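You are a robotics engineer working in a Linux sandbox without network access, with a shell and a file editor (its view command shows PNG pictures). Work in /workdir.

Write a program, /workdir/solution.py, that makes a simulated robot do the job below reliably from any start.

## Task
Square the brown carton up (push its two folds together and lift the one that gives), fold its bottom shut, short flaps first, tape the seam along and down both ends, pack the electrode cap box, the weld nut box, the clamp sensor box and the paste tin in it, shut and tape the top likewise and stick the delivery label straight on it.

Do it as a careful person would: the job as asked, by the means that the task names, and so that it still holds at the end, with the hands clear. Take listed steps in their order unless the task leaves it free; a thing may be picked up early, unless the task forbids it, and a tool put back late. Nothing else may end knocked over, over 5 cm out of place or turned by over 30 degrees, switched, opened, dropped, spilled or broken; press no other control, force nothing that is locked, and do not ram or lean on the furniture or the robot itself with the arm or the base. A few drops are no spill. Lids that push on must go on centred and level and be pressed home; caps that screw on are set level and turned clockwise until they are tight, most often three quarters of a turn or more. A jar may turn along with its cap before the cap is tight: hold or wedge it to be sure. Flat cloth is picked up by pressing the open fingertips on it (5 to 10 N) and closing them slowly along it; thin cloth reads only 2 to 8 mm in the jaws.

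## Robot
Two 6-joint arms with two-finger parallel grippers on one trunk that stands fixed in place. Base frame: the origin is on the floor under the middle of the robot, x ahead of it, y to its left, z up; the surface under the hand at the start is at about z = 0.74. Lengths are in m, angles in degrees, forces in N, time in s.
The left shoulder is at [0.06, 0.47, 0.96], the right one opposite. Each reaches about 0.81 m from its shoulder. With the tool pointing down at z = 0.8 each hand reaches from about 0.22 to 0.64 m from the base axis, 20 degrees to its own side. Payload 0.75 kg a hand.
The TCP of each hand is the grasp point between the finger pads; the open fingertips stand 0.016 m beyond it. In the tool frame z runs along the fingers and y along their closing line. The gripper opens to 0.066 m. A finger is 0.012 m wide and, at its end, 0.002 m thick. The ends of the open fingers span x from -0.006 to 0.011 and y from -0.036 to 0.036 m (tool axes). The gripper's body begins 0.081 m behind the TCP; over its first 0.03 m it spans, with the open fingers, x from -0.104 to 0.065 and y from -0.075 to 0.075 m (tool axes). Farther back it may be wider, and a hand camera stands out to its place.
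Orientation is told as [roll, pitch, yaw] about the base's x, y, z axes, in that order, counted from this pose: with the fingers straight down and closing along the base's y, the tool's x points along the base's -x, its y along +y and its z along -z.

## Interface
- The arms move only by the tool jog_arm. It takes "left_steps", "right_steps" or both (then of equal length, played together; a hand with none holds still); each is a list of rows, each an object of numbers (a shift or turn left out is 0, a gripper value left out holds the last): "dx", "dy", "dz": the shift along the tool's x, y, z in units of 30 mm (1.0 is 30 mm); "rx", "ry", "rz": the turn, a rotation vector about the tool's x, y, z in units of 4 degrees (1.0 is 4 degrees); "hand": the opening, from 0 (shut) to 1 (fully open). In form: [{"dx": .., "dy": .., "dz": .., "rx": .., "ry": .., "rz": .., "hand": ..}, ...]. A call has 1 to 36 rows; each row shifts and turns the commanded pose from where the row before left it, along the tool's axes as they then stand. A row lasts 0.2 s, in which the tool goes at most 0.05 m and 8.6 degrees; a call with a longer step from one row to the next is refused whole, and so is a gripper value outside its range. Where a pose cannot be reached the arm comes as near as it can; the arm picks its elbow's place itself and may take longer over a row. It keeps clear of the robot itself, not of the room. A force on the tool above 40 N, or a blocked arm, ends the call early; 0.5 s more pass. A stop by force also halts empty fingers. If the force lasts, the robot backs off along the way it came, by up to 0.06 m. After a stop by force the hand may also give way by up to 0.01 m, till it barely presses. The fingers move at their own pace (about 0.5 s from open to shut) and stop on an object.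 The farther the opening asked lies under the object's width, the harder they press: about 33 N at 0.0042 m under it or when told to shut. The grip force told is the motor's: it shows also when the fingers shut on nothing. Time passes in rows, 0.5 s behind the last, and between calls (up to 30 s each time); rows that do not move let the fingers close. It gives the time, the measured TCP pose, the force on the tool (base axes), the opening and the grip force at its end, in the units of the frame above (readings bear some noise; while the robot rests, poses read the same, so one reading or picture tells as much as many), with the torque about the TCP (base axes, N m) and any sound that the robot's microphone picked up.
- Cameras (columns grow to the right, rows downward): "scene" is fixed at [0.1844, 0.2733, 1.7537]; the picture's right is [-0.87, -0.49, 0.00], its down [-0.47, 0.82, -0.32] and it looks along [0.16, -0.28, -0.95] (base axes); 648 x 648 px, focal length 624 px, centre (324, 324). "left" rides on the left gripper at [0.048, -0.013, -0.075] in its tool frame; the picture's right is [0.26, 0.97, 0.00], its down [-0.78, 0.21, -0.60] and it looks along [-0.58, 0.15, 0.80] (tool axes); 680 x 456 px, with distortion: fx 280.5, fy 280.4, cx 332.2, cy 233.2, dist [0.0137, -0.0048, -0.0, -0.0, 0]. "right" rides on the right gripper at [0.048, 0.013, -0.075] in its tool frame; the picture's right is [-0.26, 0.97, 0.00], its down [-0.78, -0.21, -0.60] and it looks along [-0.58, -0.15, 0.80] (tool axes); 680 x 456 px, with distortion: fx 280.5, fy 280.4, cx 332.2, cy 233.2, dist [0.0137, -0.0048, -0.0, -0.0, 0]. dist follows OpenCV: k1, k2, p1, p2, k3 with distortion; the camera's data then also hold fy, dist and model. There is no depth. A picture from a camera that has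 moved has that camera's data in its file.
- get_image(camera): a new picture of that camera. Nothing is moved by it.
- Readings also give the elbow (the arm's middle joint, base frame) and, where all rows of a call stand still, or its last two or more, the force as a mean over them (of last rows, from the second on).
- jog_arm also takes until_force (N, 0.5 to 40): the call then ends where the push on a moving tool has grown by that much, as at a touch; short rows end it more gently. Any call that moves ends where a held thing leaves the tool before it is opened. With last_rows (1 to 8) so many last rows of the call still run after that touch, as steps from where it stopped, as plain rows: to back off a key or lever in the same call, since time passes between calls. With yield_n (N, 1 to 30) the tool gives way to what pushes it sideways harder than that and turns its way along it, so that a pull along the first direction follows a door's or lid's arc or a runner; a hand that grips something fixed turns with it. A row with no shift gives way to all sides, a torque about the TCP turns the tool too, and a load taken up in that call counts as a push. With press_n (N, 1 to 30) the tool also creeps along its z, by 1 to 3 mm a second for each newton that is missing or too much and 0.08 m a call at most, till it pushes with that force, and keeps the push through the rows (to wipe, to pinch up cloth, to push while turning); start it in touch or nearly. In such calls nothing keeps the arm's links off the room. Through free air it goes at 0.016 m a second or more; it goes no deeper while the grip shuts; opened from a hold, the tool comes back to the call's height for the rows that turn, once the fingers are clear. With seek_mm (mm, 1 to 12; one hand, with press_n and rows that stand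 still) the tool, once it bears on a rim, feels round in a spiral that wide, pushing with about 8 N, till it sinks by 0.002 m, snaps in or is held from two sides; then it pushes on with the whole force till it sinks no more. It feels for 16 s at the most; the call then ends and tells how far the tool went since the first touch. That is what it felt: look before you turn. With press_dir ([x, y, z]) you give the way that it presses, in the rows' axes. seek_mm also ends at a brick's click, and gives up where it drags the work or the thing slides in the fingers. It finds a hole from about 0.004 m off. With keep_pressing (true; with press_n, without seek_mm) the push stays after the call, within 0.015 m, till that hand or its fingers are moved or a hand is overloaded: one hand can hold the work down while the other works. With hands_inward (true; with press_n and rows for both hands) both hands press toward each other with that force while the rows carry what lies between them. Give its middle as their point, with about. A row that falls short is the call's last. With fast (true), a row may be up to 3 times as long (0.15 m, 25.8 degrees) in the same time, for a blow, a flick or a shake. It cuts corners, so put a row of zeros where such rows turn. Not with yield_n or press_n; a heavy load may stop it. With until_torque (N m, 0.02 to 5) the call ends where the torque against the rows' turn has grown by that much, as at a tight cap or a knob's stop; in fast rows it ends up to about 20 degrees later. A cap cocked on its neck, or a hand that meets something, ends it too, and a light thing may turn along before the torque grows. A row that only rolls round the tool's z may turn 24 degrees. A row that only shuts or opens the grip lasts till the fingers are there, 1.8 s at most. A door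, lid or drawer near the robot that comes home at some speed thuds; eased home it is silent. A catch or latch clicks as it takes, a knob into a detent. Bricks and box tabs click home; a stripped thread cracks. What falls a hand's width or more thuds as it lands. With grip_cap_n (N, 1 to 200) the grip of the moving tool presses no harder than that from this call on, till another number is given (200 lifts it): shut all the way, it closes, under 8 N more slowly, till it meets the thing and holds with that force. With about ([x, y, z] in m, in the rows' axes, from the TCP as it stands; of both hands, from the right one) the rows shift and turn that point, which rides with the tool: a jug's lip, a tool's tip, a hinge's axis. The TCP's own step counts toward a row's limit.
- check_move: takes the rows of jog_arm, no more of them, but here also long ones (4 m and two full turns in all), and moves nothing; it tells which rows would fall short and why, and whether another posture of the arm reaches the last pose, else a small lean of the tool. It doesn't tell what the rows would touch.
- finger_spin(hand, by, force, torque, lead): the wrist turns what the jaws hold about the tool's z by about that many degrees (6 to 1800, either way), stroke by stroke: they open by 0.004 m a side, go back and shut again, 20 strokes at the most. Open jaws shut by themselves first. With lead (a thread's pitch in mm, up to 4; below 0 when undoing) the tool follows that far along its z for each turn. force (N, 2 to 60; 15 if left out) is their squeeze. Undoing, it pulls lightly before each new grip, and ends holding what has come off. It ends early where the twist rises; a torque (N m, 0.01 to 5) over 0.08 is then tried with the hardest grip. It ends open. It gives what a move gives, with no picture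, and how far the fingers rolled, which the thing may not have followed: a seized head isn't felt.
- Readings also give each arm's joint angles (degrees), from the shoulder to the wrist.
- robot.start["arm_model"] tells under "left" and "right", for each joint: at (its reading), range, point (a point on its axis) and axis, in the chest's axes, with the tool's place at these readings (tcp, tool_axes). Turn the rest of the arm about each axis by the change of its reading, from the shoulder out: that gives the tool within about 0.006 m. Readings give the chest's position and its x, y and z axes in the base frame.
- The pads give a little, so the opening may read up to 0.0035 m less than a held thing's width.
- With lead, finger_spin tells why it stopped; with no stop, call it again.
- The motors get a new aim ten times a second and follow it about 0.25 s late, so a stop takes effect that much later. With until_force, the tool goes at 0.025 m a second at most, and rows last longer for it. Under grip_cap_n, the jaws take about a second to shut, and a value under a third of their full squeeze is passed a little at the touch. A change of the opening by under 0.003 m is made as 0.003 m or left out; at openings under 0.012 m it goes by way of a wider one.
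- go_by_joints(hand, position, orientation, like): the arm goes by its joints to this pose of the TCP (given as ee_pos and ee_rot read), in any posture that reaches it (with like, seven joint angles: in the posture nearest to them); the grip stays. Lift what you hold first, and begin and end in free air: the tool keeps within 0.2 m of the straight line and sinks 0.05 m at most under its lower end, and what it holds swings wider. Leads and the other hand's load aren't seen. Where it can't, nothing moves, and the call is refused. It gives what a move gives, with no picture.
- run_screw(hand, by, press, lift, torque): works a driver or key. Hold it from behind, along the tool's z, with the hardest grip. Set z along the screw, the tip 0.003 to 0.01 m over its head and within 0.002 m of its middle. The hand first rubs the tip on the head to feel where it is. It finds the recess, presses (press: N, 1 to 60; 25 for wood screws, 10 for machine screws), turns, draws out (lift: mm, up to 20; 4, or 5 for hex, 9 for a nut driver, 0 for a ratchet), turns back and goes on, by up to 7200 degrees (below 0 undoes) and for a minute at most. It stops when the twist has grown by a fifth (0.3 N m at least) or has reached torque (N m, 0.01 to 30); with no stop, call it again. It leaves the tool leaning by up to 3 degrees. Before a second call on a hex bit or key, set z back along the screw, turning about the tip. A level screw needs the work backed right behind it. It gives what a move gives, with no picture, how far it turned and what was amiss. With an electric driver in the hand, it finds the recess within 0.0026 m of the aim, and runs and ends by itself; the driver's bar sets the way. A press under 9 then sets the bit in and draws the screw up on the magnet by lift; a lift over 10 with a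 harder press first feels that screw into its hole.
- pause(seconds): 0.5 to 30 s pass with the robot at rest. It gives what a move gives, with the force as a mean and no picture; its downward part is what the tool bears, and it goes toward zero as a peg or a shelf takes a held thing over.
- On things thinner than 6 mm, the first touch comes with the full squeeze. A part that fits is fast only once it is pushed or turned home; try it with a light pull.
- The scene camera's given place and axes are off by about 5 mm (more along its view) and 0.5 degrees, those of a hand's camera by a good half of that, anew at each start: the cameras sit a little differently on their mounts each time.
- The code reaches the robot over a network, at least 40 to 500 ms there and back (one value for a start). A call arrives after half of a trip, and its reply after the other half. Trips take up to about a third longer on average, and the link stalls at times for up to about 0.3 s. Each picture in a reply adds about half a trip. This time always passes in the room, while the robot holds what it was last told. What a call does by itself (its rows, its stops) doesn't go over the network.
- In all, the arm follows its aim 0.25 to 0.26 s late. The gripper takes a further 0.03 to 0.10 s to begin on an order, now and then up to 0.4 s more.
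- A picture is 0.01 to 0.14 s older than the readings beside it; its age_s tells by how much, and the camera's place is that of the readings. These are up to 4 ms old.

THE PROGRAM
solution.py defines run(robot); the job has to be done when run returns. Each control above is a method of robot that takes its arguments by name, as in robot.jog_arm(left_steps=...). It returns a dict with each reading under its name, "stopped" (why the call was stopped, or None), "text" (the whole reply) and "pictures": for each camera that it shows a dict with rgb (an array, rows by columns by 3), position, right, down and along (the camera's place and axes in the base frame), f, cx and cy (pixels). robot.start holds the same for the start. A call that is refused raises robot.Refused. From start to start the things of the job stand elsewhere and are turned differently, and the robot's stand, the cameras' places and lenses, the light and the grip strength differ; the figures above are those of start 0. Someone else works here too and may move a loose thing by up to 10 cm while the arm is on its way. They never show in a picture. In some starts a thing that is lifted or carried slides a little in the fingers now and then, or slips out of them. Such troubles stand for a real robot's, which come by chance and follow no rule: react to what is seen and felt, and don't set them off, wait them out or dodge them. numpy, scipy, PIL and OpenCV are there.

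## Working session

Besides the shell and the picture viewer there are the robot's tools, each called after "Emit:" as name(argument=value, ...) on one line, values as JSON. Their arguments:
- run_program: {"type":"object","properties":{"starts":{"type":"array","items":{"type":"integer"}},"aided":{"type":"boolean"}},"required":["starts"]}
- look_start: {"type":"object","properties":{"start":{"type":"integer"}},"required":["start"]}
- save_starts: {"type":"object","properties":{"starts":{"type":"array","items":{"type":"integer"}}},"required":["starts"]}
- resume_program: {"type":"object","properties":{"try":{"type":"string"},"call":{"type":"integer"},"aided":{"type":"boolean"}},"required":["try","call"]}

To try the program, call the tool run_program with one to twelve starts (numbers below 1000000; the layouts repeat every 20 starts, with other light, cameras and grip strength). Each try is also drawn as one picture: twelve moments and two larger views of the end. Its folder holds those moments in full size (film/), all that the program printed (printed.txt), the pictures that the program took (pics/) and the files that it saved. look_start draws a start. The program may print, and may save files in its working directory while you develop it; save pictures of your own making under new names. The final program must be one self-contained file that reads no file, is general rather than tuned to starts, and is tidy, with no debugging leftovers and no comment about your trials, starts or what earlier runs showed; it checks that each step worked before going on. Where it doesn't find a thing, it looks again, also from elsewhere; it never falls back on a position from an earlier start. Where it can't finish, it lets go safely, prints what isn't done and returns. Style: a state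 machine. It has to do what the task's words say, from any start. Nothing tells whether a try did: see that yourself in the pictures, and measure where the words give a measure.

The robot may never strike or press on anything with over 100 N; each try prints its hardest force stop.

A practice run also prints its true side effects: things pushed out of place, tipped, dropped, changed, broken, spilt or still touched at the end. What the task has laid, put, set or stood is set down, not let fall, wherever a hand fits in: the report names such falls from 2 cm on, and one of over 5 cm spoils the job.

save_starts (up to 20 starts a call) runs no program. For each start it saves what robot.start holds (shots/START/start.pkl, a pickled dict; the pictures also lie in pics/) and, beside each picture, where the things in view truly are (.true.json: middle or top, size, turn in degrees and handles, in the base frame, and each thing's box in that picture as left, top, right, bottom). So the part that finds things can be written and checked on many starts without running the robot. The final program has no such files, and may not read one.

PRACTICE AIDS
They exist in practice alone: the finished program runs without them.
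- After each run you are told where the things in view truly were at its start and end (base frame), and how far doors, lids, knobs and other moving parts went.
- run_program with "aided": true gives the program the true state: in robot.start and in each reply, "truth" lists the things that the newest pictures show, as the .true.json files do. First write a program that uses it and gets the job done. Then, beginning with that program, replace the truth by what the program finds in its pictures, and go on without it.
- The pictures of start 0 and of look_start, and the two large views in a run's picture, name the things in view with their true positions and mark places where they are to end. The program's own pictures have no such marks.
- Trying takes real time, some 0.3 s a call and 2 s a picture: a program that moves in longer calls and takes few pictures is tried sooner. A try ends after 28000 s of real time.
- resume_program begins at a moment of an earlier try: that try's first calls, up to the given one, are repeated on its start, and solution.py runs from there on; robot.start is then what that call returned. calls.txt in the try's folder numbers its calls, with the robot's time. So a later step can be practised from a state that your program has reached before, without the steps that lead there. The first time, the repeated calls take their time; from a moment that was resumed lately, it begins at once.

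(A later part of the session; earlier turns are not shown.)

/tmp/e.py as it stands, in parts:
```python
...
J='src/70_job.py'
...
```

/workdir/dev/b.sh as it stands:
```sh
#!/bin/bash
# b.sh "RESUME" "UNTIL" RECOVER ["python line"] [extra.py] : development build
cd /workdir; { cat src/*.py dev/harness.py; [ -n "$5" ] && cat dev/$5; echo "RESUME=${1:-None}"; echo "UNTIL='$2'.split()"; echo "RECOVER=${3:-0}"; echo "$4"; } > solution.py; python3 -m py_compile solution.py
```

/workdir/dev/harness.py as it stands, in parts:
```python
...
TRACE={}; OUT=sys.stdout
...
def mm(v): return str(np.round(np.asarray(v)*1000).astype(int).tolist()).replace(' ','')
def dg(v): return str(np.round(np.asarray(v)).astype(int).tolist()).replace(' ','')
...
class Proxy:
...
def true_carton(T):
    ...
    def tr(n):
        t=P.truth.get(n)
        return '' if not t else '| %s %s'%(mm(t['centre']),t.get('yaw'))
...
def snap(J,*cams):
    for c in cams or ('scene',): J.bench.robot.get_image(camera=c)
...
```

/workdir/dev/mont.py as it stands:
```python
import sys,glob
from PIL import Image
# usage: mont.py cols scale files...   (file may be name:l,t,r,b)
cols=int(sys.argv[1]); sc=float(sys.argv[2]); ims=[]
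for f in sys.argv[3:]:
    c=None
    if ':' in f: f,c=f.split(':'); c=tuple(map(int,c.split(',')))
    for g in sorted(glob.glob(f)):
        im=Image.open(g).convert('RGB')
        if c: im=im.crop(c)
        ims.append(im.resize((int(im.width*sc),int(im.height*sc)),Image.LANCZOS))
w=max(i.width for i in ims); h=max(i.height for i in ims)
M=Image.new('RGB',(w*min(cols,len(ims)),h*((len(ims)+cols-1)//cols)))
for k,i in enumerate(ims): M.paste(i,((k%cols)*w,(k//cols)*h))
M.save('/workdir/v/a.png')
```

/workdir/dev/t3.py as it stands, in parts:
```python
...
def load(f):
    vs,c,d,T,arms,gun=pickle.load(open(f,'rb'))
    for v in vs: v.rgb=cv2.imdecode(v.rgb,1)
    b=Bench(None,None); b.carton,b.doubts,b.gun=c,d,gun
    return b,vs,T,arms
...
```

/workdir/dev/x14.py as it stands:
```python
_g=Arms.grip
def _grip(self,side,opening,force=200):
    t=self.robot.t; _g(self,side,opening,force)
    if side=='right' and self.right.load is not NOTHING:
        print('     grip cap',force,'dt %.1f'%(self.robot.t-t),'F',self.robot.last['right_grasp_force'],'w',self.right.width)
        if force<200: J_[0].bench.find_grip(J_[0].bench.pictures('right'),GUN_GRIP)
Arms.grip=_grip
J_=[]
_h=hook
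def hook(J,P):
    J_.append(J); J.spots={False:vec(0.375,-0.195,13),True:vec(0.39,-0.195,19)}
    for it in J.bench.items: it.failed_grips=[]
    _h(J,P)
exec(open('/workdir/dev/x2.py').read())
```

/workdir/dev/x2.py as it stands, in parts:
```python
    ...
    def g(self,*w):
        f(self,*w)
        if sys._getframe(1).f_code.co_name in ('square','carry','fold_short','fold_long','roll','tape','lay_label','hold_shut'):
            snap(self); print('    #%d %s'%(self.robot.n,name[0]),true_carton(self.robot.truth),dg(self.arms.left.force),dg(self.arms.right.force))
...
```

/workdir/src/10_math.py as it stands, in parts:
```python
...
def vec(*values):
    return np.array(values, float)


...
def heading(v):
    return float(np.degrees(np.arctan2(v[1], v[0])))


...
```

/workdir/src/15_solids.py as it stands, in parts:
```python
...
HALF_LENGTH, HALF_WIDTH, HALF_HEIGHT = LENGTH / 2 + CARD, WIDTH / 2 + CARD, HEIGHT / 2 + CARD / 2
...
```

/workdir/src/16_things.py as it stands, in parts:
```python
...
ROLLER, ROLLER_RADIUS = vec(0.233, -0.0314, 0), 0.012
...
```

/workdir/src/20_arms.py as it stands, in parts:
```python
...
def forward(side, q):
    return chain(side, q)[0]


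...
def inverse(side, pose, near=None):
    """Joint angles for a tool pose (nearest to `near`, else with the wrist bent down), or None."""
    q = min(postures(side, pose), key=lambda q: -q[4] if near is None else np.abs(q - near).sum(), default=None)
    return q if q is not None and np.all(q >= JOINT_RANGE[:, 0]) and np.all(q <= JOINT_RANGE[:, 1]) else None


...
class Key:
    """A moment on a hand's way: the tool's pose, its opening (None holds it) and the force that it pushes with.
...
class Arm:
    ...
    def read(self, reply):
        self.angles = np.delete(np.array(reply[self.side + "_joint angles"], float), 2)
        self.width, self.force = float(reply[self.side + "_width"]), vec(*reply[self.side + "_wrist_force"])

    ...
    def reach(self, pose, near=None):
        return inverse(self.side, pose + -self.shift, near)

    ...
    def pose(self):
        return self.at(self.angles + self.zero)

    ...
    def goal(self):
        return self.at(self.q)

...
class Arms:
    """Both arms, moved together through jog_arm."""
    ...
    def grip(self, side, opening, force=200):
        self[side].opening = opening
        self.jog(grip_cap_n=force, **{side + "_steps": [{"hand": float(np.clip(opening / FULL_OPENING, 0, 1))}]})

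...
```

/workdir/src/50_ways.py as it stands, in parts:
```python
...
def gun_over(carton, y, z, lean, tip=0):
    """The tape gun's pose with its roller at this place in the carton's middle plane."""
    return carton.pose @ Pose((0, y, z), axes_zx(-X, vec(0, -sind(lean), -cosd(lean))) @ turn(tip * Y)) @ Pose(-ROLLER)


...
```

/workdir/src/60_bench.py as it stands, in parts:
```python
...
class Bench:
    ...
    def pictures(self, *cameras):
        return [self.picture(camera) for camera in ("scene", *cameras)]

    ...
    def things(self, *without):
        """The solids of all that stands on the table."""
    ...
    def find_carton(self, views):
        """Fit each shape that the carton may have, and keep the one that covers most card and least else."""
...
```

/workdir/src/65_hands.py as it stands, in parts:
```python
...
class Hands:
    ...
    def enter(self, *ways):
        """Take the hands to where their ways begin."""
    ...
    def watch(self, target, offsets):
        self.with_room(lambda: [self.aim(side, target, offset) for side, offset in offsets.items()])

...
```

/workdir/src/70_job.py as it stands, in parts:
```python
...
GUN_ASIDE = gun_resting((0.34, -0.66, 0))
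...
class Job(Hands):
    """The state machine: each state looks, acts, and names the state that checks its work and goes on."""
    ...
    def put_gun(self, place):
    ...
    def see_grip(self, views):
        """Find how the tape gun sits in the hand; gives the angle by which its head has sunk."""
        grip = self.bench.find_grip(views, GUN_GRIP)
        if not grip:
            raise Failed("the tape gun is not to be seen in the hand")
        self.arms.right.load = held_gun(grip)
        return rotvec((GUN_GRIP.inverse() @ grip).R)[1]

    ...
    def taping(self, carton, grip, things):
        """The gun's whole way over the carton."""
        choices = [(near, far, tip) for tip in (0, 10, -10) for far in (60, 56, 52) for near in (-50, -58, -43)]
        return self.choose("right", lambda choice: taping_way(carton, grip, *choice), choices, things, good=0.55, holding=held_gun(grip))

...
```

```bash
cd /workdir; cat dev/x2.py; cat dev/harness.py; ls shots/13; python - <<'E'
import json,glob
for f in glob.glob('shots/13/**/*.true.json',recursive=True):
    d=json.load(open(f))
    for t in (d if isinstance(d,list) else d.get('things',d)):
        if 'gun' in str(t): print(f,t)
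E
```

```text
def _tr(name):
    f=getattr(Hands,name)
    def g(self,*w):
        f(self,*w)
        if sys._getframe(1).f_code.co_name in ('square','carry','fold_short','fold_long','roll','tape','lay_label','hold_shut'):
            snap(self); print('    #%d %s'%(self.robot.n,name[0]),true_carton(self.robot.truth),dg(self.arms.left.force),dg(self.arms.right.force))
    setattr(Hands,name,g)
_tr('follow'); _tr('shift')


# ======== development harness
import sys
TRACE={}; OUT=sys.stdout
import pickle, sys, types, traceback, time, glob, os
np.set_printoptions(precision=3, suppress=True, linewidth=200)
def mm(v): return str(np.round(np.asarray(v)*1000).astype(int).tolist()).replace(' ','')
def dg(v): return str(np.round(np.asarray(v)).astype(int).tolist()).replace(' ','')
def pl(p): return '(%d,%d,%.1f)'%(round(p[0]*1000),round(p[1]*1000),p[2])
class Proxy:
    def __init__(s, robot): s.r=robot; s.n=0; s.t=0; s.Refused=robot.Refused; s.start=robot.start; s.truth={}; s.last=None; s.pics=0
    def __getattr__(s, name):
        f=getattr(s.r,name)
        def call(**k):
            s.n+=1
            r=f(**k); s.last=r if 'left_wrist_force' in r else s.last; s.t=r.get('time',s.t)
            if name=='get_image': s.pics+=1
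            for t in r.get('truth') or []: s.truth[t['name']]=t
            if r.get('stopped'): print('   STOP #%d t%d'%(s.n,s.t),r['stopped'],'F',dg(r['left_wrist_force']),dg(r['right_wrist_force']))
            for l in r['text'].split('\n'):
                if 'heard' in l or 'short' in l or 'left the' in l or 'slid' in l: print('   NOTE #%d t%d'%(s.n,s.t),l[:200])
            return r
        return call
def true_carton(T):
    try:
        w=[np.array(T[n]['centre']) for n in ('brown carton','brown carton back wall','brown carton left wall')]
    except KeyError: return '?'
    c=(w[0]+w[1])/2; d=w[2]-c
    s='%s z%d'%(pl([c[0],c[1],heading(d)-90]),c[2]*1000)
    s+=' sp%s'%T['brown carton left wall'].get('now')
    for e in ('bottom','top'):
        a=[T.get('brown carton %s %s flap'%(n,e),{}).get('now') or 0 for n in WALLS]
        if max(np.abs(a))>2: s+=' %s%s'%(e[0],dg(a))
    return s.replace(', ',',')
def hook(J,P):
    b=J.bench
    def wrapf(name,show):
        f=getattr(Bench,name)
        def g(self,*a):
            if name in ('find_carton','find_grip','find_gun') and len(a[0])<5:
                vs=[copy.copy(v) for v in a[0]]
                for v in vs: v.maps={}; v.rgb=cv2.imencode('.png',v.rgb)[1]
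                pickle.dump((vs,self.carton,self.doubts,dict(P.truth),{n:(self.arms[n].pose,self.arms[n].solids()) for n in SIDES},self.gun),open('%s_%d.pkl'%(name[5:],P.n),'wb'))
            r=f(self,*a)
            try: print('   #%d t%d %s %s %s'%(P.n,P.t,name[5:],'ok' if r else 'NO',show(r,*a)))
            except Exception as e: print('   log',name,repr(e))
            return r
        setattr(Bench,name,g)
    def tr(n):
        t=P.truth.get(n)
        return '' if not t else '| %s %s'%(mm(t['centre']),t.get('yaw'))
    def sc(r,*a):
        c=b.carton; return '%s sp%.0f %s'%(pl(c.place),c.spread,dg(c.flaps))+(' | '+true_carton(P.truth) if P.truth else '')
    wrapf('find_carton',sc); wrapf('find_flat_carton',sc)
    wrapf('find_item',lambda r,it,v:'%s %s %s'%(it.name[:5],pl(place_of(it.pose)),tr(it.name)))
    wrapf('find_gun',lambda r,v:'%s %s'%(pl(place_of(b.gun)),str(P.truth.get('red tape gun',{}).get('handles',''))[:150]))
    wrapf('find_label',lambda r,v:'%s %s'%(pl(place_of(b.label)),tr('delivery label')))
    wrapf('find_grip',lambda r,v,g:'%s %s'%(mm((g.inverse()@r).p),rotvec((g.inverse()@r).R).round(1)))
    en=Hands.enter
    def enter(self,*ways):
        print('   #%d enter'%P.n,*['%s %.1f %s'%(w.side[0],w.merit,short(w.choice)) for w in ways]); en(self,*ways)
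    Hands.enter=enter
def trace(J,P,every=1,cams=('scene',)):
    fo=Arms.follow
    def follow(self,**tr):
        n=len(next(iter(tr.values())))
        for i in range(0,n,every):
            fo(self,**{s:k[i:i+every] for s,k in tr.items()}); snap(J,*cams)
            print('     #%d k%d'%(P.n,min(i+every,n)-1),*['%s%s e%s F%s w%.1f'%(s[0],mm(self[s].pose.p),mm(self[s].pose.p-self[s].goal.p),dg(P.last[s+'_wrist_force']),self[s].width*1000) for s in tr],true_carton(P.truth))
    Arms.follow=follow
    return lambda: setattr(Arms,'follow',fo)
def short(c):
    if isinstance(c,Pose): return 'P'+mm(c.p)+dg(to_euler(c.R))
    if isinstance(c,(tuple,list)): return '('+','.join(map(short,c))+')'
    return '%.3g'%c if isinstance(c,(float,int,np.number)) else str(c)
def register():
    m=types.ModuleType('sol'); m.__dict__.update(globals()); sys.modules['sol']=m
    for v in list(globals().values()):
        if isinstance(v,type) and v.__module__==Pose.__module__ and v is not Pose: v.__module__='sol'
    Pose.__module__='sol'
def save(J,P,state):
    J.robot=J.arms.robot=J.bench.robot=None
    pickle.dump((J,P.n,state),open('state_%d.pkl'%P.n,'wb'))
    J.robot=J.arms.robot=J.bench.robot=P
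def snap(J,*cams):
    for c in cams or ('scene',): J.bench.robot.get_image(camera=c)
def run(robot):
    sys.stdout=open('log.txt','w',buffering=1)
    register(); P=Proxy(robot); state='survey'
    if RESUME:
        J,P.n,state=pickle.load(open('/workdir/runs/%s/state_%d.pkl'%RESUME[:2],'rb'))
        J.robot=J.arms.robot=J.bench.robot=P; J.arms.note(robot.start)
        for k,v in Job(P).__dict__.items(): J.__dict__.setdefault(k,v)
        J.arms.__dict__.setdefault('sounds',Counter())
        for s in SIDES: J.arms[s].__dict__.setdefault('adrift',False)
        if len(RESUME)>2: state=RESUME[2]
    else: J=Job(P); J.robot=P
    hook(J,P); step=Job.step; t0=time.process_time()
    def stepped(self,state):
        print('#%d t%d cpu%d pic%d == %s'%(P.n,P.t,time.process_time()-t0,P.pics,state)); save(self,P,state)
        if state in UNTIL and (not RESUME or P.n>RESUME[1]): raise SystemExit
        undo=trace(self,P,*TRACE[state]) if state in TRACE else lambda:0
        try:
            r=step(self,state); undo(); return r
        except (Failed,robot.Refused) as e:
            print('   FAILED #%d'%P.n,e,[f.name for f in traceback.extract_tb(e.__traceback__)][2:])
            if not RECOVER: snap(self,'scene','left','right'); print(true_carton(P.truth)); raise SystemExit
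            raise
    Job.step=stepped
    try: J.run(state)
    except SystemExit: pass
    except Exception: traceback.print_exc(file=sys.stdout)
    print('end #%d t%d cpu%d'%(P.n,P.t,time.process_time()-t0)); sys.stdout=OUT
pics
start.pkl
```

```bash
cd /workdir; cat src/65_hands.py; cat src/16_things.py
```

```text
# ---------------------------------------------------------------- planning and looking

PARK = vec(-55, -42, 122, 0, 80, 0)


class Way:
    """A hand's keys in stages, with what was chosen for them, how well the arm gets through them, and its joint path."""

    def __init__(self, side, stages=(), choice=None, merit=-np.inf, path=None):
        self.side, self.stages, self.choice, self.merit, self.path = side, list(stages), choice, merit, path

    def moved(self, shift):
        stages = [[Key(shift @ key.pose, key.opening, shift.R @ key.push, key.pace) for key in stage] for stage in self.stages]
        return Way(self.side, stages, self.choice, self.merit, self.path)


def first_good(options, merit=lambda option: option.merit, good=0.8):
    """The first option that is good enough, else the best one."""
    best = None
    for option in options:
        if best is None or merit(option) > merit(best):
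            best = option
        if merit(best) > good:
            break
    return best


def least_merit(ways):
    return min(way.merit for way in ways)


class Hands:
    """Chooses the hands' ways among the things on the bench, and takes hands and cameras where they are needed."""

    def __init__(self, robot):
        self.arms = Arms(robot)
        self.bench = Bench(robot, self.arms)

    def choose(self, side, make, choices, clear, touched=(), good=0.8, holding=None, bend=1):
        """The way `make(choice)` for the first of the choices that the arm manages well, else for the best.

        `holding` tells what the hand will hold by then, if not what it holds now; `bend` is the side to which the wrist is best bent.
        """
        clear, touched = Crowd(clear), Crowd(list(touched) + FURNITURE)
        arm, best = copy.copy(self.arms[side]), Way(side)
        if holding:
            arm.load, arm.width = holding, holding.width
        for choice in choices:
            stages = make(choice)
            merit, path = arm.rehearse(sum(stages, []), clear, touched, bend, best.merit)
            if merit > best.merit:
                best = Way(side, stages, choice, merit, path)
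            if merit > good:
                break
        return best

    def with_room(self, move):
        """Make a free move; if it finds no way, park the idle hands and try again."""
        try:
            move()
        except NoWay:
            for side in ("left", "right", "left"):
                if self.arms[side].idle():
                    with suppress(NoWay):
                        self.park(side)
            move()

    def enter(self, *ways):
        """Take the hands to where their ways begin."""
        def move():
            for way in ways:
                arm, second = self.arms[way.side], self.arms[other(way.side)]
                crowd = Crowd(second.solids())
                if len(ways) == 1 and second.idle() and min(arm.clearance(q, crowd, arm.width) for q in way.path) < 0.012:
                    self.park(second.side)
                self.arms.travel(way.side, way.path[0], self.bench.things(), way.stages[0][0].opening)

        for way in ways:
            if way.merit < 0:
                raise Failed(f"the {way.side} hand cannot get at its work")
        self.with_room(move)

    def follow(self, *ways):
        """Go through the next stage of each way, in step."""
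        self.arms.follow(**{way.side: way.stages.pop(0) for way in ways})

    def shift(self, side, shift, opening=None):
        """Move a hand straight by so much, no longer pushing."""
        goal = self.arms[side].goal
        self.arms.follow(**{side: [Key(goal), Key(goal + shift, opening, pace=0.012)]})

    def back_off(self, side):
        """Take a hand out of whatever it may touch, in short straight steps."""
        arm = self.arms[side]
        crowd = Crowd(self.bench.things() + FURNITURE + self.arms[other(side)].solids())

        def merit(direction):
            path = arm.line(arm.q, [Key(arm.goal + length * direction) for length in (0.01, 0.025, 0.04)])
            if not path or min(map(comfort, path)) < min(0, comfort(arm.q)):
                return -np.inf
            return np.mean([arm.clearance(q, crowd, arm.width) for q in path]) + 0.006 * direction @ natural

        for _ in range(4):
            natural = -arm.goal.R[:, 2] if arm.load is NOTHING else Z
            directions = [unit(natural + aside) for aside in (0 * Z, Z, -X, Y, -Y, 2 * Y, -2 * Y, X)]
            if arm.clearance(arm.q, crowd, arm.width) < 0.025 and merit(max(directions, key=merit)) > -np.inf:
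                self.shift(side, 0.04 * max(directions, key=merit))

    def watch(self, target, offsets):
        self.with_room(lambda: [self.aim(side, target, offset) for side, offset in offsets.items()])

    def aim(self, side, target, offset):
        """Take a hand's camera to about `offset` from the target, with the target clear of the fingers."""
        arm, things = self.arms[side], self.bench.things()
        crowd = Crowd(things + FURNITURE + self.arms[other(side)].solids())
        toward = unit((shoulder(side) - target - offset) * (1, 1, 0))
        options = []
        for detour in (0 * Z, 0.06 * Z, 0.06 * toward, 0.06 * toward + 0.07 * Z, 0.14 * toward, 0.14 * toward + 0.1 * Z, 0.24 * toward):
            eye = target + offset + detour
            for roll in range(0, 360, 15):
                camera = Pose(eye, axes_zx(target - eye, vec(1, 0.2, 0.1)) @ turn(roll * Z) @ turn(-20 * X))
                q = arm.reach(camera @ CAMERA_ON_TOOL[side].inverse())
                if q is not None and comfort(q) > 0.6:
                    options.append((norm((q - arm.q) * (1, 1, 1, 0.6, 0.6, 0.4)) + 1000 * norm(detour), q))
        for _, q in sorted(options, key=lambda option: option[0]):
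            if arm.clearance(q, crowd, FULL_OPENING) > 0.035:
                return self.arms.travel(side, q, things, FULL_OPENING if arm.load is NOTHING else None)
        self.park(side)

    def park(self, side):
        if np.abs(self.arms[side].q - PARK).max() > 5:
            self.arms.travel(side, PARK, self.bench.things(), FULL_OPENING if self.arms[side].load is NOTHING else None)

    def look_round(self, name, find, target, *sides):
        """Find a thing near the target with the scene camera and these hands' cameras, from one place after another."""
        for bearing, distance, height in ((0, 0.28, 0.22), (30, 0.2, 0.3), (-30, 0.3, 0.28)):
            self.watch(target, {side: turn(SIDES[side] * (bearing - 100) * Z) @ vec(distance, 0, height) for side in sides})
            if find(self.bench.pictures(*sides)):
                return
        raise Failed(f"the {name} is not to be seen")

    def approach(self, name, find, where, plan):
        """Take the hands to the ways that `plan` gives, and give these once the thing is seen to be still there."""
        confirmed = False
        for _ in range(4):
            ways, before = plan(), where()
            sides = [way.side for way in ways]
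            self.enter(*ways)
            seen = find(self.bench.pictures(*sides))
            if confirmed and not seen:
                return ways
            if not seen:
                self.look_round(name, find, before.p, *sides)
            distance, angle = before.gap(where())
            confirmed = distance < 0.012 and angle < 6
            if confirmed and seen:
                return [way.moved(where() @ before.inverse()) for way in ways]
        raise Failed(f"the {name} does not stay in its place")


# ---------------------------------------------------------------- the other things' shapes

class Item:
    """A thing to pack. `pose` is that of its middle, with x along its length; None once it is packed."""

    def __init__(self, name, colour, size, slot):
        self.name, self.colour, self.size, self.slot = name, colour, vec(*size), vec(*slot)
        self.round = size[0] == size[1]
        self.pose, self.failed_grips = None, []

    def __str__(self):
        return self.name

    def resting(self, place):
        return level((*place[:2], TABLE + self.size[2] / 2), place[2])

    def solid(self, pose=None):
        return Solid(pose or self.pose, self.size)

    def grips(self, tilts):
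        """Poses of the tool, in the item's axes, that take it across its width."""
        point = (max(self.size[2] - 0.01, 0.024) - self.size[2] / 2) * Z
        return [Pose(point, turn(spin * Z) @ turn(pitch * Y) @ turn(roll * X) @ DOWN)
                for pitch, roll in tilts for spin in range(0, 360, 30 if self.round else 180)]

    def label(self, place):
        """The white label on its top."""
        top = self.resting(place) + Z * self.size[2] / 2
        return [drum(top.p, 0.0265, 0)[::2] if self.round else Solid(top, self.size * (0.9, 0.735, 0)).corners()]


def packing_list():
    """The items, each with its corner of the carton as signs of x and y."""
    return [Item("electrode cap box", "orange", (0.088, 0.04, 0.028), (1, -1)),
            Item("weld nut box", "green", (0.07, 0.048, 0.038), (1, 1)),
            Item("clamp sensor box", "blue", (0.095, 0.045, 0.034), (-1, 1)),
            Item("paste tin", "yellow", (0.056, 0.056, 0.037), (-1, -1))]


# The tape gun's axes: x from the middle of its handle to its head, z up as it lies on its side.
GUN_PARTS = [span((-0.06, 0.08), (-0.014, 0.014), (-0.018, 0.018)), span((0.17, 0.246), (-0.045, 0.0), (-0.028, 0.028)),
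             *(Solid(level((0.127, 0.026, 0), angle), (0.1, 0.041, 0.052)) for angle in (0, 45, 90, 135))]
GUN_MASS, GUN_CENTRE, GUN_DROOPS = 0.4, vec(0.113, 0.01, 0), (22, 43)
ROLLER, ROLLER_RADIUS = vec(0.233, -0.0314, 0), 0.012
GUN_GRIP, GUN_GRIP_REVERSED = (Pose((0.05, 0, 0.005), turn(yaw * Z) @ DOWN) for yaw in (180, 0))


def gun_resting(place):
    return level((*place[:2], TABLE + 0.029), place[2])


def gun_pieces(pose, whole_roll=False):
    """Its red handle, and its roll of tape or only the red hub of that."""
    roll = drum((0.127, 0.0265, 0), 0.0533, 0.048) if whole_roll else drum((0.127, 0.0265, 0.027), 0.0363, 0)[::2]
    red = [span((-0.06, 0.0675), (-0.0102, 0.0102), (-0.015, 0.015)), span((0.055, 0.0675), (-0.0102, 0.0102), (-0.026, 0))]
    return [pose(piece) for piece in (*(part.corners() for part in red), roll)]


# The label's axes: x along it, from the end that hangs over the feeder's edge.
LABEL_SIZE, FEEDER_HEIGHT = vec(0.114, 0.076, 0), 0.075
LABEL_PINCH = vec(-0.04, 0, 0)
FEEDER = span((-0.035, 0.087), (-0.061, 0.061), (-FEEDER_HEIGHT, 0))


def label_resting(place):
    return level((*place[:2], TABLE + FEEDER_HEIGHT), place[2])


LEAFLET_WIDTH, LEAFLET_HEIGHT, LEAFLET_LEAN = 0.42, 0.306, 30.0
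BACK_WALL = span((0.76, 0.9), (-1, 1), (TABLE, 1.6))
```

```bash
cd /workdir; cat > dev/x15.py <<'E'
exec(open('/workdir/dev/x14.py').read())
def trace(J,P,every=1,cams=('scene',)):
    fo=Arms.follow
    def follow(self,**tr):
        n=len(next(iter(tr.values())))
        for i in range(0,n,every):
            fo(self,**{s:k[i:i+every] for s,k in tr.items()}); snap(J,*cams)
            a=self.right; C=J.bench.carton.pose.inverse(); g=a.pose@a.load.grip.inverse(); T=P.truth['red tape gun']
            print('     #%d k%d'%(P.n,i),'roller',mm(C(a.pose(a.load.point))),'goal',mm(C(a.goal(a.load.point))),'F',dg(a.force),'gun',mm(g.p),{k:v for k,v in T.items() if k not in('name','box','size')},dg(a.angles))
            if i==n-1 and n==2: raise SystemExit
    Arms.follow=follow
    return lambda: setattr(Arms,'follow',fo)
TRACE['tape']=(1,('scene','right'))
E
dev/b.sh "('102_start13',210)" "turn_over" 0 "" x15.py
```

```text
(no output)
```

Emit:
resume_program(try="102_start13", call=210, aided=true)

```text
start 13: the program ran to its end; ended at 514 s after 63 calls; force stops 0; side effects: spares back bottom is still touched; spares front bottom is still touched; spares gun is still touched; picture: runs/106_start13/film.png
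truly, at the start (base frame, m): electrode cap box middle [0.307, 0.05, 0.754], turned 8.0 degrees; brown carton inside top [0.27, -0.136, 0.828], turned -74.0 degrees; weld nut box middle [0.282, 0.168, 0.759], turned 39.0 degrees; clamp sensor box middle [0.429, 0.094, 0.757], turned -162.0 degrees; paste tin middle [0.392, 0.299, 0.758], turned 145.0 degrees; delivery label middle [0.56, 0.185, 0.815], turned -104.0 degrees; brown carton left wall middle [0.303, -0.09, 0.749], turned to 2.0 degrees (shut 90.0, open 0.0); brown carton left top flap middle [0.39, -0.065, 0.749], turned to 0.0 degrees (shut 90.0, open 0.0); brown carton front top flap middle [0.403, -0.098, 0.742], turned to 0.0 degrees (shut 90.0, open 0.0); brown carton left bottom flap middle [0.217, -0.115, 0.749], turned to 0.0 degrees (shut 90.0, open 0.0); brown carton front bottom flap middle [0.223, -0.149, 0.742], turned to 0.0 degrees (shut 90.0, open 0.0); brown carton back wall middle [0.36, -0.287, 0.752], turned to 178.0 degrees (shut 90.0, open 0.0); brown carton back top flap middle [0.45, -0.261, 0.752], turned to 0.0 degrees (shut 90.0, open 0.0); brown carton back bottom flap middle [0.27, -0.313, 0.752], turned to 0.0 degrees (shut 90.0, open 0.0); label feeder middle [0.585, 0.179, 0.777], turned -104.0 degrees
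truly, at the end (base frame, m): brown carton middle [0.278, -0.222, 0.876], turned -76.0 degrees; electrode cap box middle [0.282, 0.242, 0.754], turned 0.0 degrees; brown carton inside top [0.362, -0.201, 0.921], turned -76.0 degrees; weld nut box middle [0.359, 0.162, 0.759], turned 0.0 degrees; clamp sensor box middle [0.429, 0.094, 0.757], turned -162.0 degrees; paste tin middle [0.392, 0.299, 0.758], turned 145.0 degrees; delivery label middle [0.56, 0.185, 0.815], turned -104.0 degrees; brown carton left bottom flap middle [0.342, -0.128, 0.923], turned to 90.0 degrees (shut 90.0, open 0.0); brown carton left wall middle [0.333, -0.086, 0.876], turned to 88.0 degrees (shut 90.0, open 0.0); red tape gun middle [0.377, -0.262, 1.074], turned 109.0 degrees; brown carton front bottom flap middle [0.32, -0.212, 0.927], turned to 90.3 degrees (shut 90.0, open 0.0); brown carton back bottom flap middle [0.406, -0.196, 0.927], turned to 90.3 degrees (shut 90.0, open 0.0); brown carton back wall middle [0.448, -0.186, 0.876], turned to 92.0 degrees (shut 90.0, open 0.0); brown carton left top flap middle [0.333, -0.086, 0.786], turned to 0.0 degrees (shut 90.0, open 0.0); brown carton front top flap middle [0.276, -0.223, 0.783], turned to -2.7 degrees (shut 90.0, open 0.0); label feeder middle [0.585, 0.179, 0.777], turned -104.0 degrees
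truly, parts that move: brown carton left wall turns from 90 (shut) to 0 (open) degrees: 2 at the start, 2 to 88 on the way, 88 at the end; brown carton left top flap turns from 90 (shut) to 0 (open) degrees: 0 at the start, 0 to 0 on the way, 0 at the end; brown carton front top flap turns from 90 (shut) to 0 (open) degrees: 0 at the start, -2.7 to 0 on the way, -2.7 at the end; brown carton left bottom flap turns from 90 (shut) to 0 (open) degrees: 0 at the start, 0 to 90 on the way, 90 at the end; brown carton front bottom flap turns from 90 (shut) to 0 (open) degrees: 0 at the start, 0 to 90.3 on the way, 90.3 at the end; brown carton back wall turns from 90 (shut) to 0 (open) degrees: 178 at the start, 92 to 178 on the way, 92 at the end; brown carton back top flap turns from 90 (shut) to 0 (open) degrees: 0 at the start, 0 to 2.3 on the way, 2.3 at the end; brown carton back bottom flap turns from 90 (shut) to 0 (open) degrees: 0 at the start, 0 to 90.3 on the way, 90.3 at the end
```

```bash
cd /workdir; sed -n '/== tape/,$p' runs/106_start13/log.txt | cut -c1-330; ls runs/106_start13/pics | grep png | tail -22 | tr '\n' ' '
```

```text
#243 t484 cpu2 pic18 == tape
   #243 enter r 0.9 (-50,60,0)
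   #247 t489 carton ok (363,-202,14.7) sp87 [90,86,90,90] | (363,-204,14.0) z876 sp88.0 b[90,90,90,90] t[-3,0,2,0]
   #247 t489 grip ok [-8,-2,1] [ 0.3  5.3 -1. ]
   #247 enter r 0.7 (-50,60,0)
     #251 k0 roller [-2,-167,3] goal [0,-166,8] F [-2,0,-12] gun [454,-554,1009] {'centre': [0.437, -0.502, 0.934], 'yaw': 105.0, 'tilt': 89, 'foot_top_z': [0.786, 1.083], 'handles': [[0.452, -0.559, 1.009]]} [-31,4,147,-57,-66,73]
     #254 k1 roller [-1,-137,-6] goal [0,-136,-3] F [9,-4,-13] gun [447,-525,1000] {'centre': [0.43, -0.474, 0.926], 'yaw': 105.0, 'tilt': 89, 'foot_top_z': [0.777, 1.074], 'handles': [[0.445, -0.531, 1.0]]} [-25,3,151,-50,-66,68]
     #257 k2 roller [-3,-134,-7] goal [0,-136,-2] F [7,-8,-9] gun [446,-520,1001] {'centre': [0.429, -0.47, 0.926], 'yaw': 106.0, 'tilt': 89, 'foot_top_z': [0.775, 1.077], 'handles': [[0.444, -0.524, 1.003]]} [-25,3,151,-50,-67,67]
   NOTE #258 t501 heard: rip
     #260 k3 roller [-2,-128,63] goal [0,-136,65] F [1,-5,-11] gun [447,-516,1069] {'centre': [0.43, -0.464, 0.994], 'yaw': 105.0, 'tilt': 90, 'foot_top_z': [0.843, 1.145], 'handles': [[0.445, -0.518, 1.071]]} [-24,-12,148,-57,-56,84]
     #263 k4 roller [-2,-121,76] goal [0,-132,75] F [2,-2,-11] gun [440,-489,1109] {'centre': [0.427, -0.448, 1.027], 'yaw': 106.0, 'tilt': 90, 'foot_top_z': [0.868, 1.186], 'handles': [[0.439, -0.492, 1.111]]} [-18,-21,146,-59,-45,85]
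     #266 k5 roller [-3,-106,68] goal [0,-114,75] F [3,-3,-12] gun [414,-395,1161] {'centre': [0.41, -0.391, 1.069], 'yaw': 109.0, 'tilt': 89, 'foot_top_z': [0.904, 1.233], 'handles': [[0.414, -0.397, 1.163]]} [10,-35,144,-27,-13,40]
    #267 f (363,-204,14.0) z876 sp88.0 b[90,90,90,90] t[-3,0,2,0] [-1,3,26] [3,-3,-12]
     #270 k0 roller [-3,-99,62] goal [0,-110,64] F [-4,-6,5] gun [405,-359,1166] {'centre': [0.404, -0.366, 1.073], 'yaw': 110.0, 'tilt': 89, 'foot_top_z': [0.911, 1.234], 'handles': [[0.405, -0.363, 1.168]]} [23,-35,143,35,-13,-27]
   NOTE #271 t512 heard: rip, rip
     #273 k1 roller [-3,7,61] goal [0,0,65] F [0,-8,4] gun [376,-254,1166] {'centre': [0.377, -0.262, 1.074], 'yaw': 109.0, 'tilt': 89, 'foot_top_z': [0.913, 1.234], 'handles': [[0.377, -0.257, 1.169]]} [55,-24,136,72,-40,-57]
end #273 t512 cpu3
278_scene.png 279_right.png 282_scene.png 283_left.png 284_right.png 287_scene.png 288_right.png 290_scene.png 291_right.png 293_scene.png 294_right.png 296_scene.png 297_right.png 299_scene.png 300_right.png 302_scene.png 303_right.png 304_scene.png 306_scene.png 307_right.png 309_scene.png 310_right.png 
```

```bash
cd /workdir; P=runs/106_start13/pics; python dev/mont.py 3 2.0 $P/290_scene.png:400,60,620,280 $P/293_scene.png:400,60,620,280 $P/296_scene.png:400,60,620,280; cp v/a.png v/b.png;  python dev/mont.py 2 0.9 $P/291_right.png $P/294_right.png $P/297_right.png $P/310_right.png
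```

```text
(no output)
```

View /workdir/v/b.png

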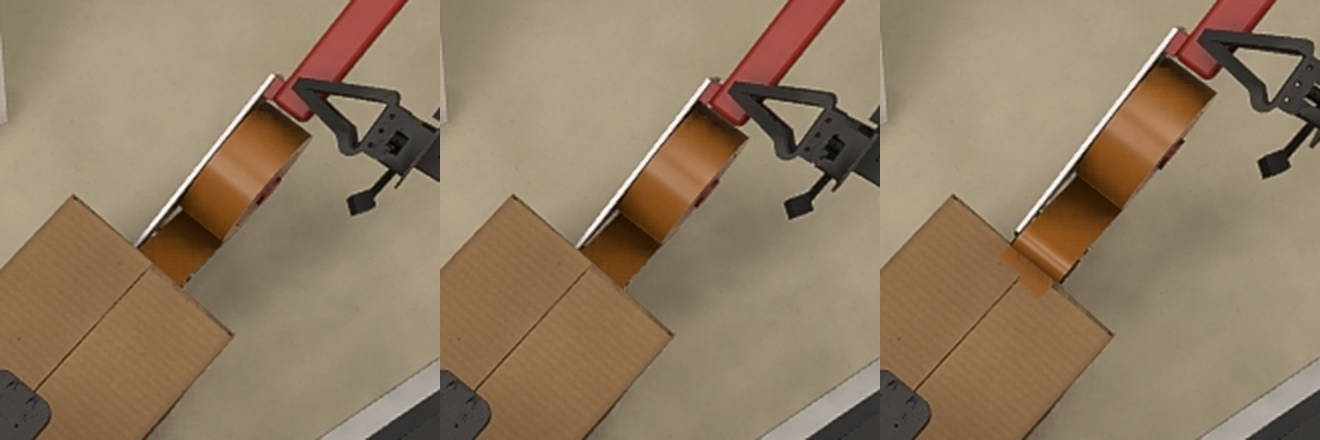

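View /workdir/v/a.png

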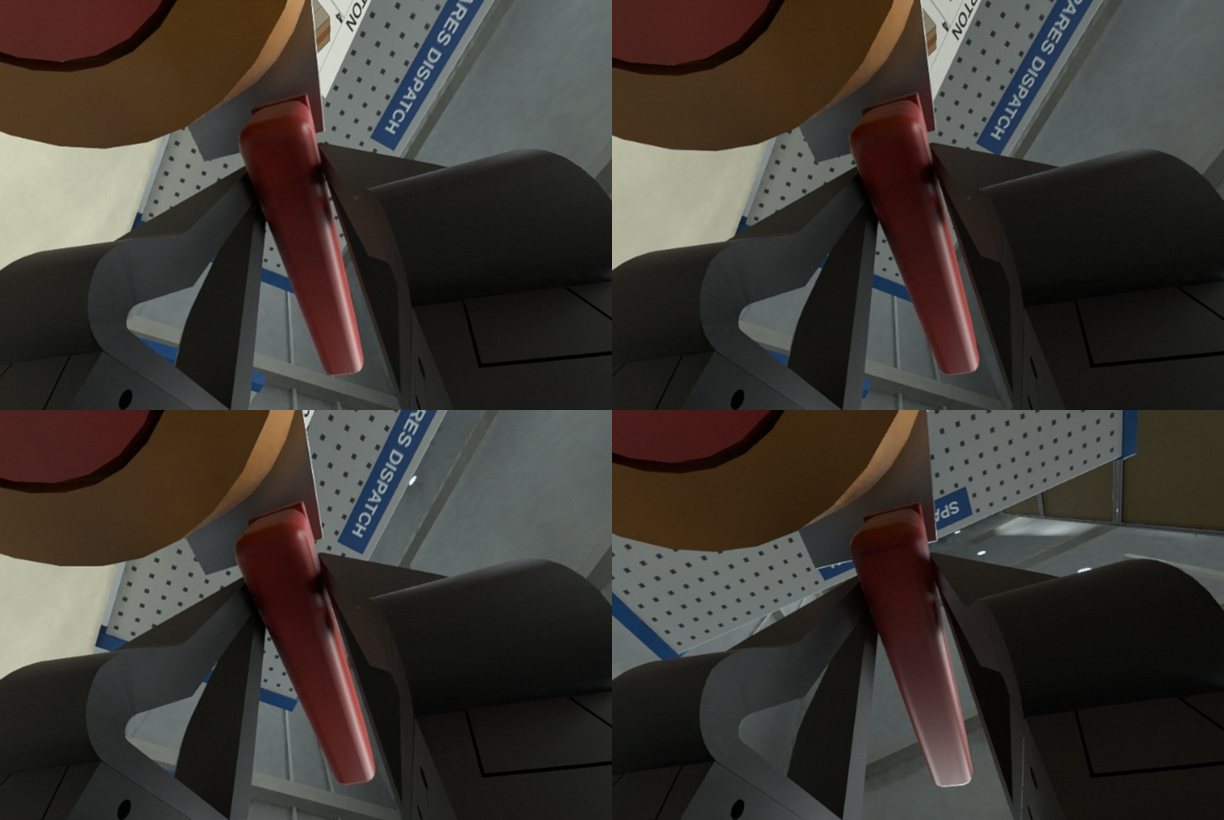

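```bash
cd /workdir; cat > dev/x16.py <<'E'
exec(open('/workdir/dev/x14.py').read())
def tape(self):
    arms,bench=self.arms,self.bench; P=self.robot
    way=self.taping(bench.carton, arms.right.load.grip, bench.things("carton")); self.enter(way)
    views = bench.pictures("left", "right"); bench.find_carton(views); self.see_grip(views)
    carton=bench.carton; grip=arms.right.load.grip; a=arms.right; C=carton.pose.inverse()
    end, top = HALF_LENGTH + ROLLER_RADIUS, HALF_HEIGHT + ROLLER_RADIUS; low=HALF_HEIGHT-0.055
    for x,lean,push in ((0.0,-50,7),(0.055,-50,13),(-0.055,-60,7)):
        def go(y,z,p=0,pace=0.005):
            arms.follow(right=[Key((gun_over(carton,y,z,lean,0)+x*carton.pose.R[:,0])@grip,None,carton.pose.R@vec(0,p,0),pace)])
            snap(self); T=P.truth['red tape gun']; d=np.array(T['centre'])-T['handles'][0]
            print('   #%d'%P.n,'roller',mm(C(a.pose(a.load.point))),'goal',mm(C(a.goal(a.load.point))),'sent',mm(C((forward('right',a.reach(a.sent+a.shift,a.q)+a.zero)+a.shift)(a.load.point))),'F',dg(a.force),'ang %.1f'%heading((-d[2],np.hypot(*d[:2]))),true_carton(P.truth)[:20])
        print('lane',x,lean,push)
        go(-end-0.03,low+0.01,0,0.01); go(-end,low); go(-end,low,push)
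        for z in np.arange(low+0.012,HALF_HEIGHT,0.012): go(-end,z,push)
        go(-end-0.04,HALF_HEIGHT)
    self.put_gun(GUN_ASIDE)
    self.watch(carton.pose(0, -HALF_LENGTH, 0.02), {'right': carton.pose.R @ vec(0, -0.2, 0.1)}); snap(self,'right')
    raise SystemExit
Job.tape=tape
E
dev/b.sh "('102_start13',210)" "turn_over" 0 "" x16.py
```

```text
(no output)
```

Emit:
resume_program(try="102_start13", call=210, aided=true)

```text
start 13: the program ran to its end; ended at 561 s after 93 calls; force stops 0; side effects: spares back bottom is still touched; spares front bottom is still touched; picture: runs/107_start13/film.png
truly, at the start (base frame, m): electrode cap box middle [0.307, 0.05, 0.754], turned 8.0 degrees; brown carton inside top [0.27, -0.136, 0.828], turned -74.0 degrees; weld nut box middle [0.282, 0.168, 0.759], turned 39.0 degrees; clamp sensor box middle [0.429, 0.094, 0.757], turned -162.0 degrees; paste tin middle [0.392, 0.299, 0.758], turned 145.0 degrees; delivery label middle [0.56, 0.185, 0.815], turned -104.0 degrees; brown carton left wall middle [0.303, -0.09, 0.749], turned to 2.0 degrees (shut 90.0, open 0.0); brown carton left top flap middle [0.39, -0.065, 0.749], turned to 0.0 degrees (shut 90.0, open 0.0); brown carton front top flap middle [0.403, -0.098, 0.742], turned to 0.0 degrees (shut 90.0, open 0.0); brown carton left bottom flap middle [0.217, -0.115, 0.749], turned to 0.0 degrees (shut 90.0, open 0.0); brown carton front bottom flap middle [0.223, -0.149, 0.742], turned to 0.0 degrees (shut 90.0, open 0.0); brown carton back wall middle [0.36, -0.287, 0.752], turned to 178.0 degrees (shut 90.0, open 0.0); brown carton back top flap middle [0.45, -0.261, 0.752], turned to 0.0 degrees (shut 90.0, open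 0.0); brown carton back bottom flap middle [0.27, -0.313, 0.752], turned to 0.0 degrees (shut 90.0, open 0.0); label feeder middle [0.585, 0.179, 0.777], turned -104.0 degrees
truly, at the end (base frame, m): brown carton middle [0.278, -0.222, 0.876], turned -76.0 degrees; electrode cap box middle [0.282, 0.242, 0.754], turned 0.0 degrees; brown carton inside top [0.362, -0.202, 0.921], turned -76.0 degrees; weld nut box middle [0.359, 0.162, 0.759], turned 0.0 degrees; clamp sensor box middle [0.429, 0.094, 0.757], turned -162.0 degrees; paste tin middle [0.392, 0.299, 0.758], turned 145.0 degrees; delivery label middle [0.56, 0.185, 0.815], turned -104.0 degrees; brown carton left bottom flap middle [0.343, -0.128, 0.923], turned to 90.0 degrees (shut 90.0, open 0.0); brown carton left wall middle [0.334, -0.086, 0.876], turned to 88.1 degrees (shut 90.0, open 0.0); brown carton front bottom flap middle [0.32, -0.212, 0.927], turned to 90.3 degrees (shut 90.0, open 0.0); brown carton back bottom flap middle [0.406, -0.196, 0.927], turned to 90.3 degrees (shut 90.0, open 0.0); brown carton right wall middle [0.393, -0.322, 0.876], turned to 88.1 degrees (shut 90.0, open 0.0); brown carton back wall middle [0.448, -0.186, 0.876], turned to 91.9 degrees (shut 90.0, open 0.0); brown carton left top flap middle [0.334, -0.086, 0.786], turned to 0.0 degrees (shut 90.0, open 0.0); brown carton right bottom flap middle [0.383, -0.28, 0.923], turned to 90.0 degrees (shut 90.0, open 0.0); brown carton front top flap middle [0.276, -0.223, 0.783], turned to -2.8 degrees (shut 90.0, open 0.0)
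truly, parts that move: brown carton left wall turns from 90 (shut) to 0 (open) degrees: 2 at the start, 2 to 88.1 on the way, 88.1 at the end; brown carton left top flap turns from 90 (shut) to 0 (open) degrees: 0 at the start, 0 to 0 on the way, 0 at the end; brown carton front top flap turns from 90 (shut) to 0 (open) degrees: 0 at the start, -2.8 to 0 on the way, -2.8 at the end; brown carton left bottom flap turns from 90 (shut) to 0 (open) degrees: 0 at the start, 0 to 90 on the way, 90 at the end; brown carton front bottom flap turns from 90 (shut) to 0 (open) degrees: 0 at the start, 0 to 90.3 on the way, 90.3 at the end; brown carton back wall turns from 90 (shut) to 0 (open) degrees: 178 at the start, 91.9 to 178 on the way, 91.9 at the end; brown carton back top flap turns from 90 (shut) to 0 (open) degrees: 0 at the start, 0 to 2.3 on the way, 2.3 at the end; brown carton back bottom flap turns from 90 (shut) to 0 (open) degrees: 0 at the start, 0 to 90.3 on the way, 90.3 at the end
```

```bash
cd /workdir; sed -n '/== tape/,$p' runs/107_start13/log.txt | cut -c1-200; P=runs/107_start13/pics; f=$(ls $P/*right.png | tail -1); python dev/mont.py 1 1.0 $f
```

```text
#243 t484 cpu2 pic18 == tape
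   #243 enter r 0.9 (-50,60,0)
   #247 t489 carton ok (363,-202,14.8) sp87 [90,86,90,90] | (363,-204,14.0) z876 sp88.0 b[90,90,90,90] t[-3,0,2,0]
   #247 t489 grip ok [-7,-2,1] [ 0.2  5.5 -0.9]
lane 0.0 -50 7
   #249 roller [-3,-166,4] goal [0,-166,7] sent [4,-170,17] F [0,1,-14] ang 38.7 (363,-204,14.0) z876
   #251 roller [-2,-138,-6] goal [0,-136,-2] sent [3,-136,6] F [7,-4,-10] ang 38.7 (363,-204,14.0) z876
   #253 roller [-2,-134,-6] goal [0,-136,-2] sent [-5,-117,6] F [5,-8,-3] ang 36.4 (363,-204,14.0) z876
   #255 roller [-7,-131,-2] goal [0,-136,9] sent [-3,-119,19] F [0,-4,-16] ang 33.6 (363,-204,14.0) z876
   #257 roller [-5,-131,9] goal [0,-136,22] sent [-3,-119,31] F [1,-6,-16] ang 33.9 (363,-204,14.0) z876
   #259 roller [-7,-129,20] goal [0,-136,33] sent [-2,-119,43] F [2,-4,-15] ang 32.6 (363,-204,14.0) z876
   #261 roller [-6,-129,34] goal [0,-136,45] sent [-2,-119,56] F [1,-4,-15] ang 32.6 (363,-204,14.3) z876
   #263 roller [-2,-176,48] goal [0,-176,52] sent [3,-178,60] F [-6,4,-3] ang 35.2 (363,-204,14.3) z876
lane 0.055 -50 13
   #265 roller [54,-167,5] goal [55,-166,8] sent [61,-168,16] F [-7,2,0] ang 35.1 (363,-204,14.3) z876
   #267 roller [55,-137,-5] goal [55,-136,-2] sent [57,-136,5] F [3,0,1] ang 34.5 (363,-204,14.3) z876
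   #269 roller [47,-117,-12] goal [55,-136,-2] sent [43,-94,4] F [4,-6,0] ang 25.7 (363,-204,14.3) z876
   #271 roller [42,-116,-6] goal [55,-136,9] sent [46,-95,22] F [1,-4,-15] ang 24.1 (363,-204,14.3) z876
   #273 roller [43,-114,6] goal [55,-136,21] sent [47,-96,35] F [0,-4,-16] ang 23.6 (363,-204,14.3) z876
   #275 roller [43,-114,18] goal [55,-136,34] sent [47,-96,48] F [2,-7,-14] ang 23.1 (363,-204,14.3) z876
   #277 roller [44,-114,30] goal [55,-136,46] sent [47,-96,60] F [2,-5,-15] ang 23.9 (363,-204,14.3) z876
   #279 roller [52,-176,49] goal [55,-176,52] sent [59,-178,62] F [-8,4,-2] ang 33.6 (363,-204,14.3) z876
lane -0.055 -60 7
   #281 roller [-54,-166,5] goal [-55,-166,8] sent [-55,-165,11] F [2,0,1] ang 43.2 (363,-204,14.3) z876
   #283 roller [-55,-138,-6] goal [-55,-136,-2] sent [-54,-135,1] F [2,-2,0] ang 43.5 (363,-204,14.3) z876
   #285 roller [-57,-131,-7] goal [-55,-136,-3] sent [-62,-118,2] F [3,-5,2] ang 43.4 (363,-204,14.3) z876
   #287 roller [-60,-129,-3] goal [-55,-136,9] sent [-63,-118,14] F [5,-6,-15] ang 40.9 (363,-204,13.8) z876
   #289 roller [-60,-129,9] goal [-55,-136,21] sent [-62,-120,26] F [2,-3,-15] ang 40.7 (363,-204,13.8) z876
   #291 roller [-60,-129,22] goal [-55,-136,34] sent [-60,-122,39] F [0,-5,-14] ang 41.3 (363,-204,13.8) z876
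   #293 roller [-60,-129,33] goal [-55,-136,46] sent [-60,-122,51] F [0,-3,-14] ang 40.7 (363,-204,13.8) z876
   #295 roller [-56,-176,48] goal [-55,-176,53] sent [-53,-179,58] F [-4,7,-1] ang 42.7 (363,-204,13.8) z876
   #295 enter r 1.0 (P[50,0,5][0,0,180],0)
     grip cap 200 dt 1.9 F 0.0 w 0.0458
end #303 t560 cpu3
```

View /workdir/v/a.png

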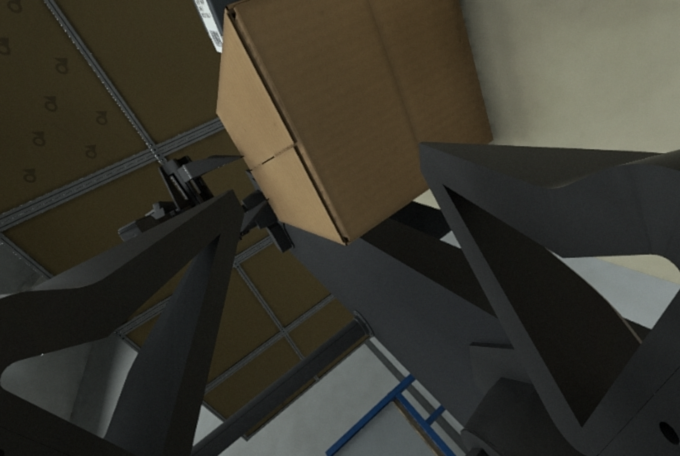

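```bash
cd /workdir; sed -i 's/for x,lean,push in .*/for x,lean,push,tip in ((0.0,-50,7,6),(0.055,-72,9,0),(-0.055,-60,12,0)):/; s/gun_over(carton,y,z,lean,0)/gun_over(carton,y,z,lean,tip)/; s/true_carton(P.truth)\[:20\])/T["yaw"],T["tilt"],a.width,P.last["right_grasp_force"],P.last["right_wrist_torque"])/; s/np.arange(low+0.012,HALF_HEIGHT,0.012)/np.arange(low+0.018,HALF_HEIGHT,0.018)/' dev/x16.py; dev/b.sh "('102_start13',210)" "turn_over" 0 "" x16.py
```

```text
(no output)
```

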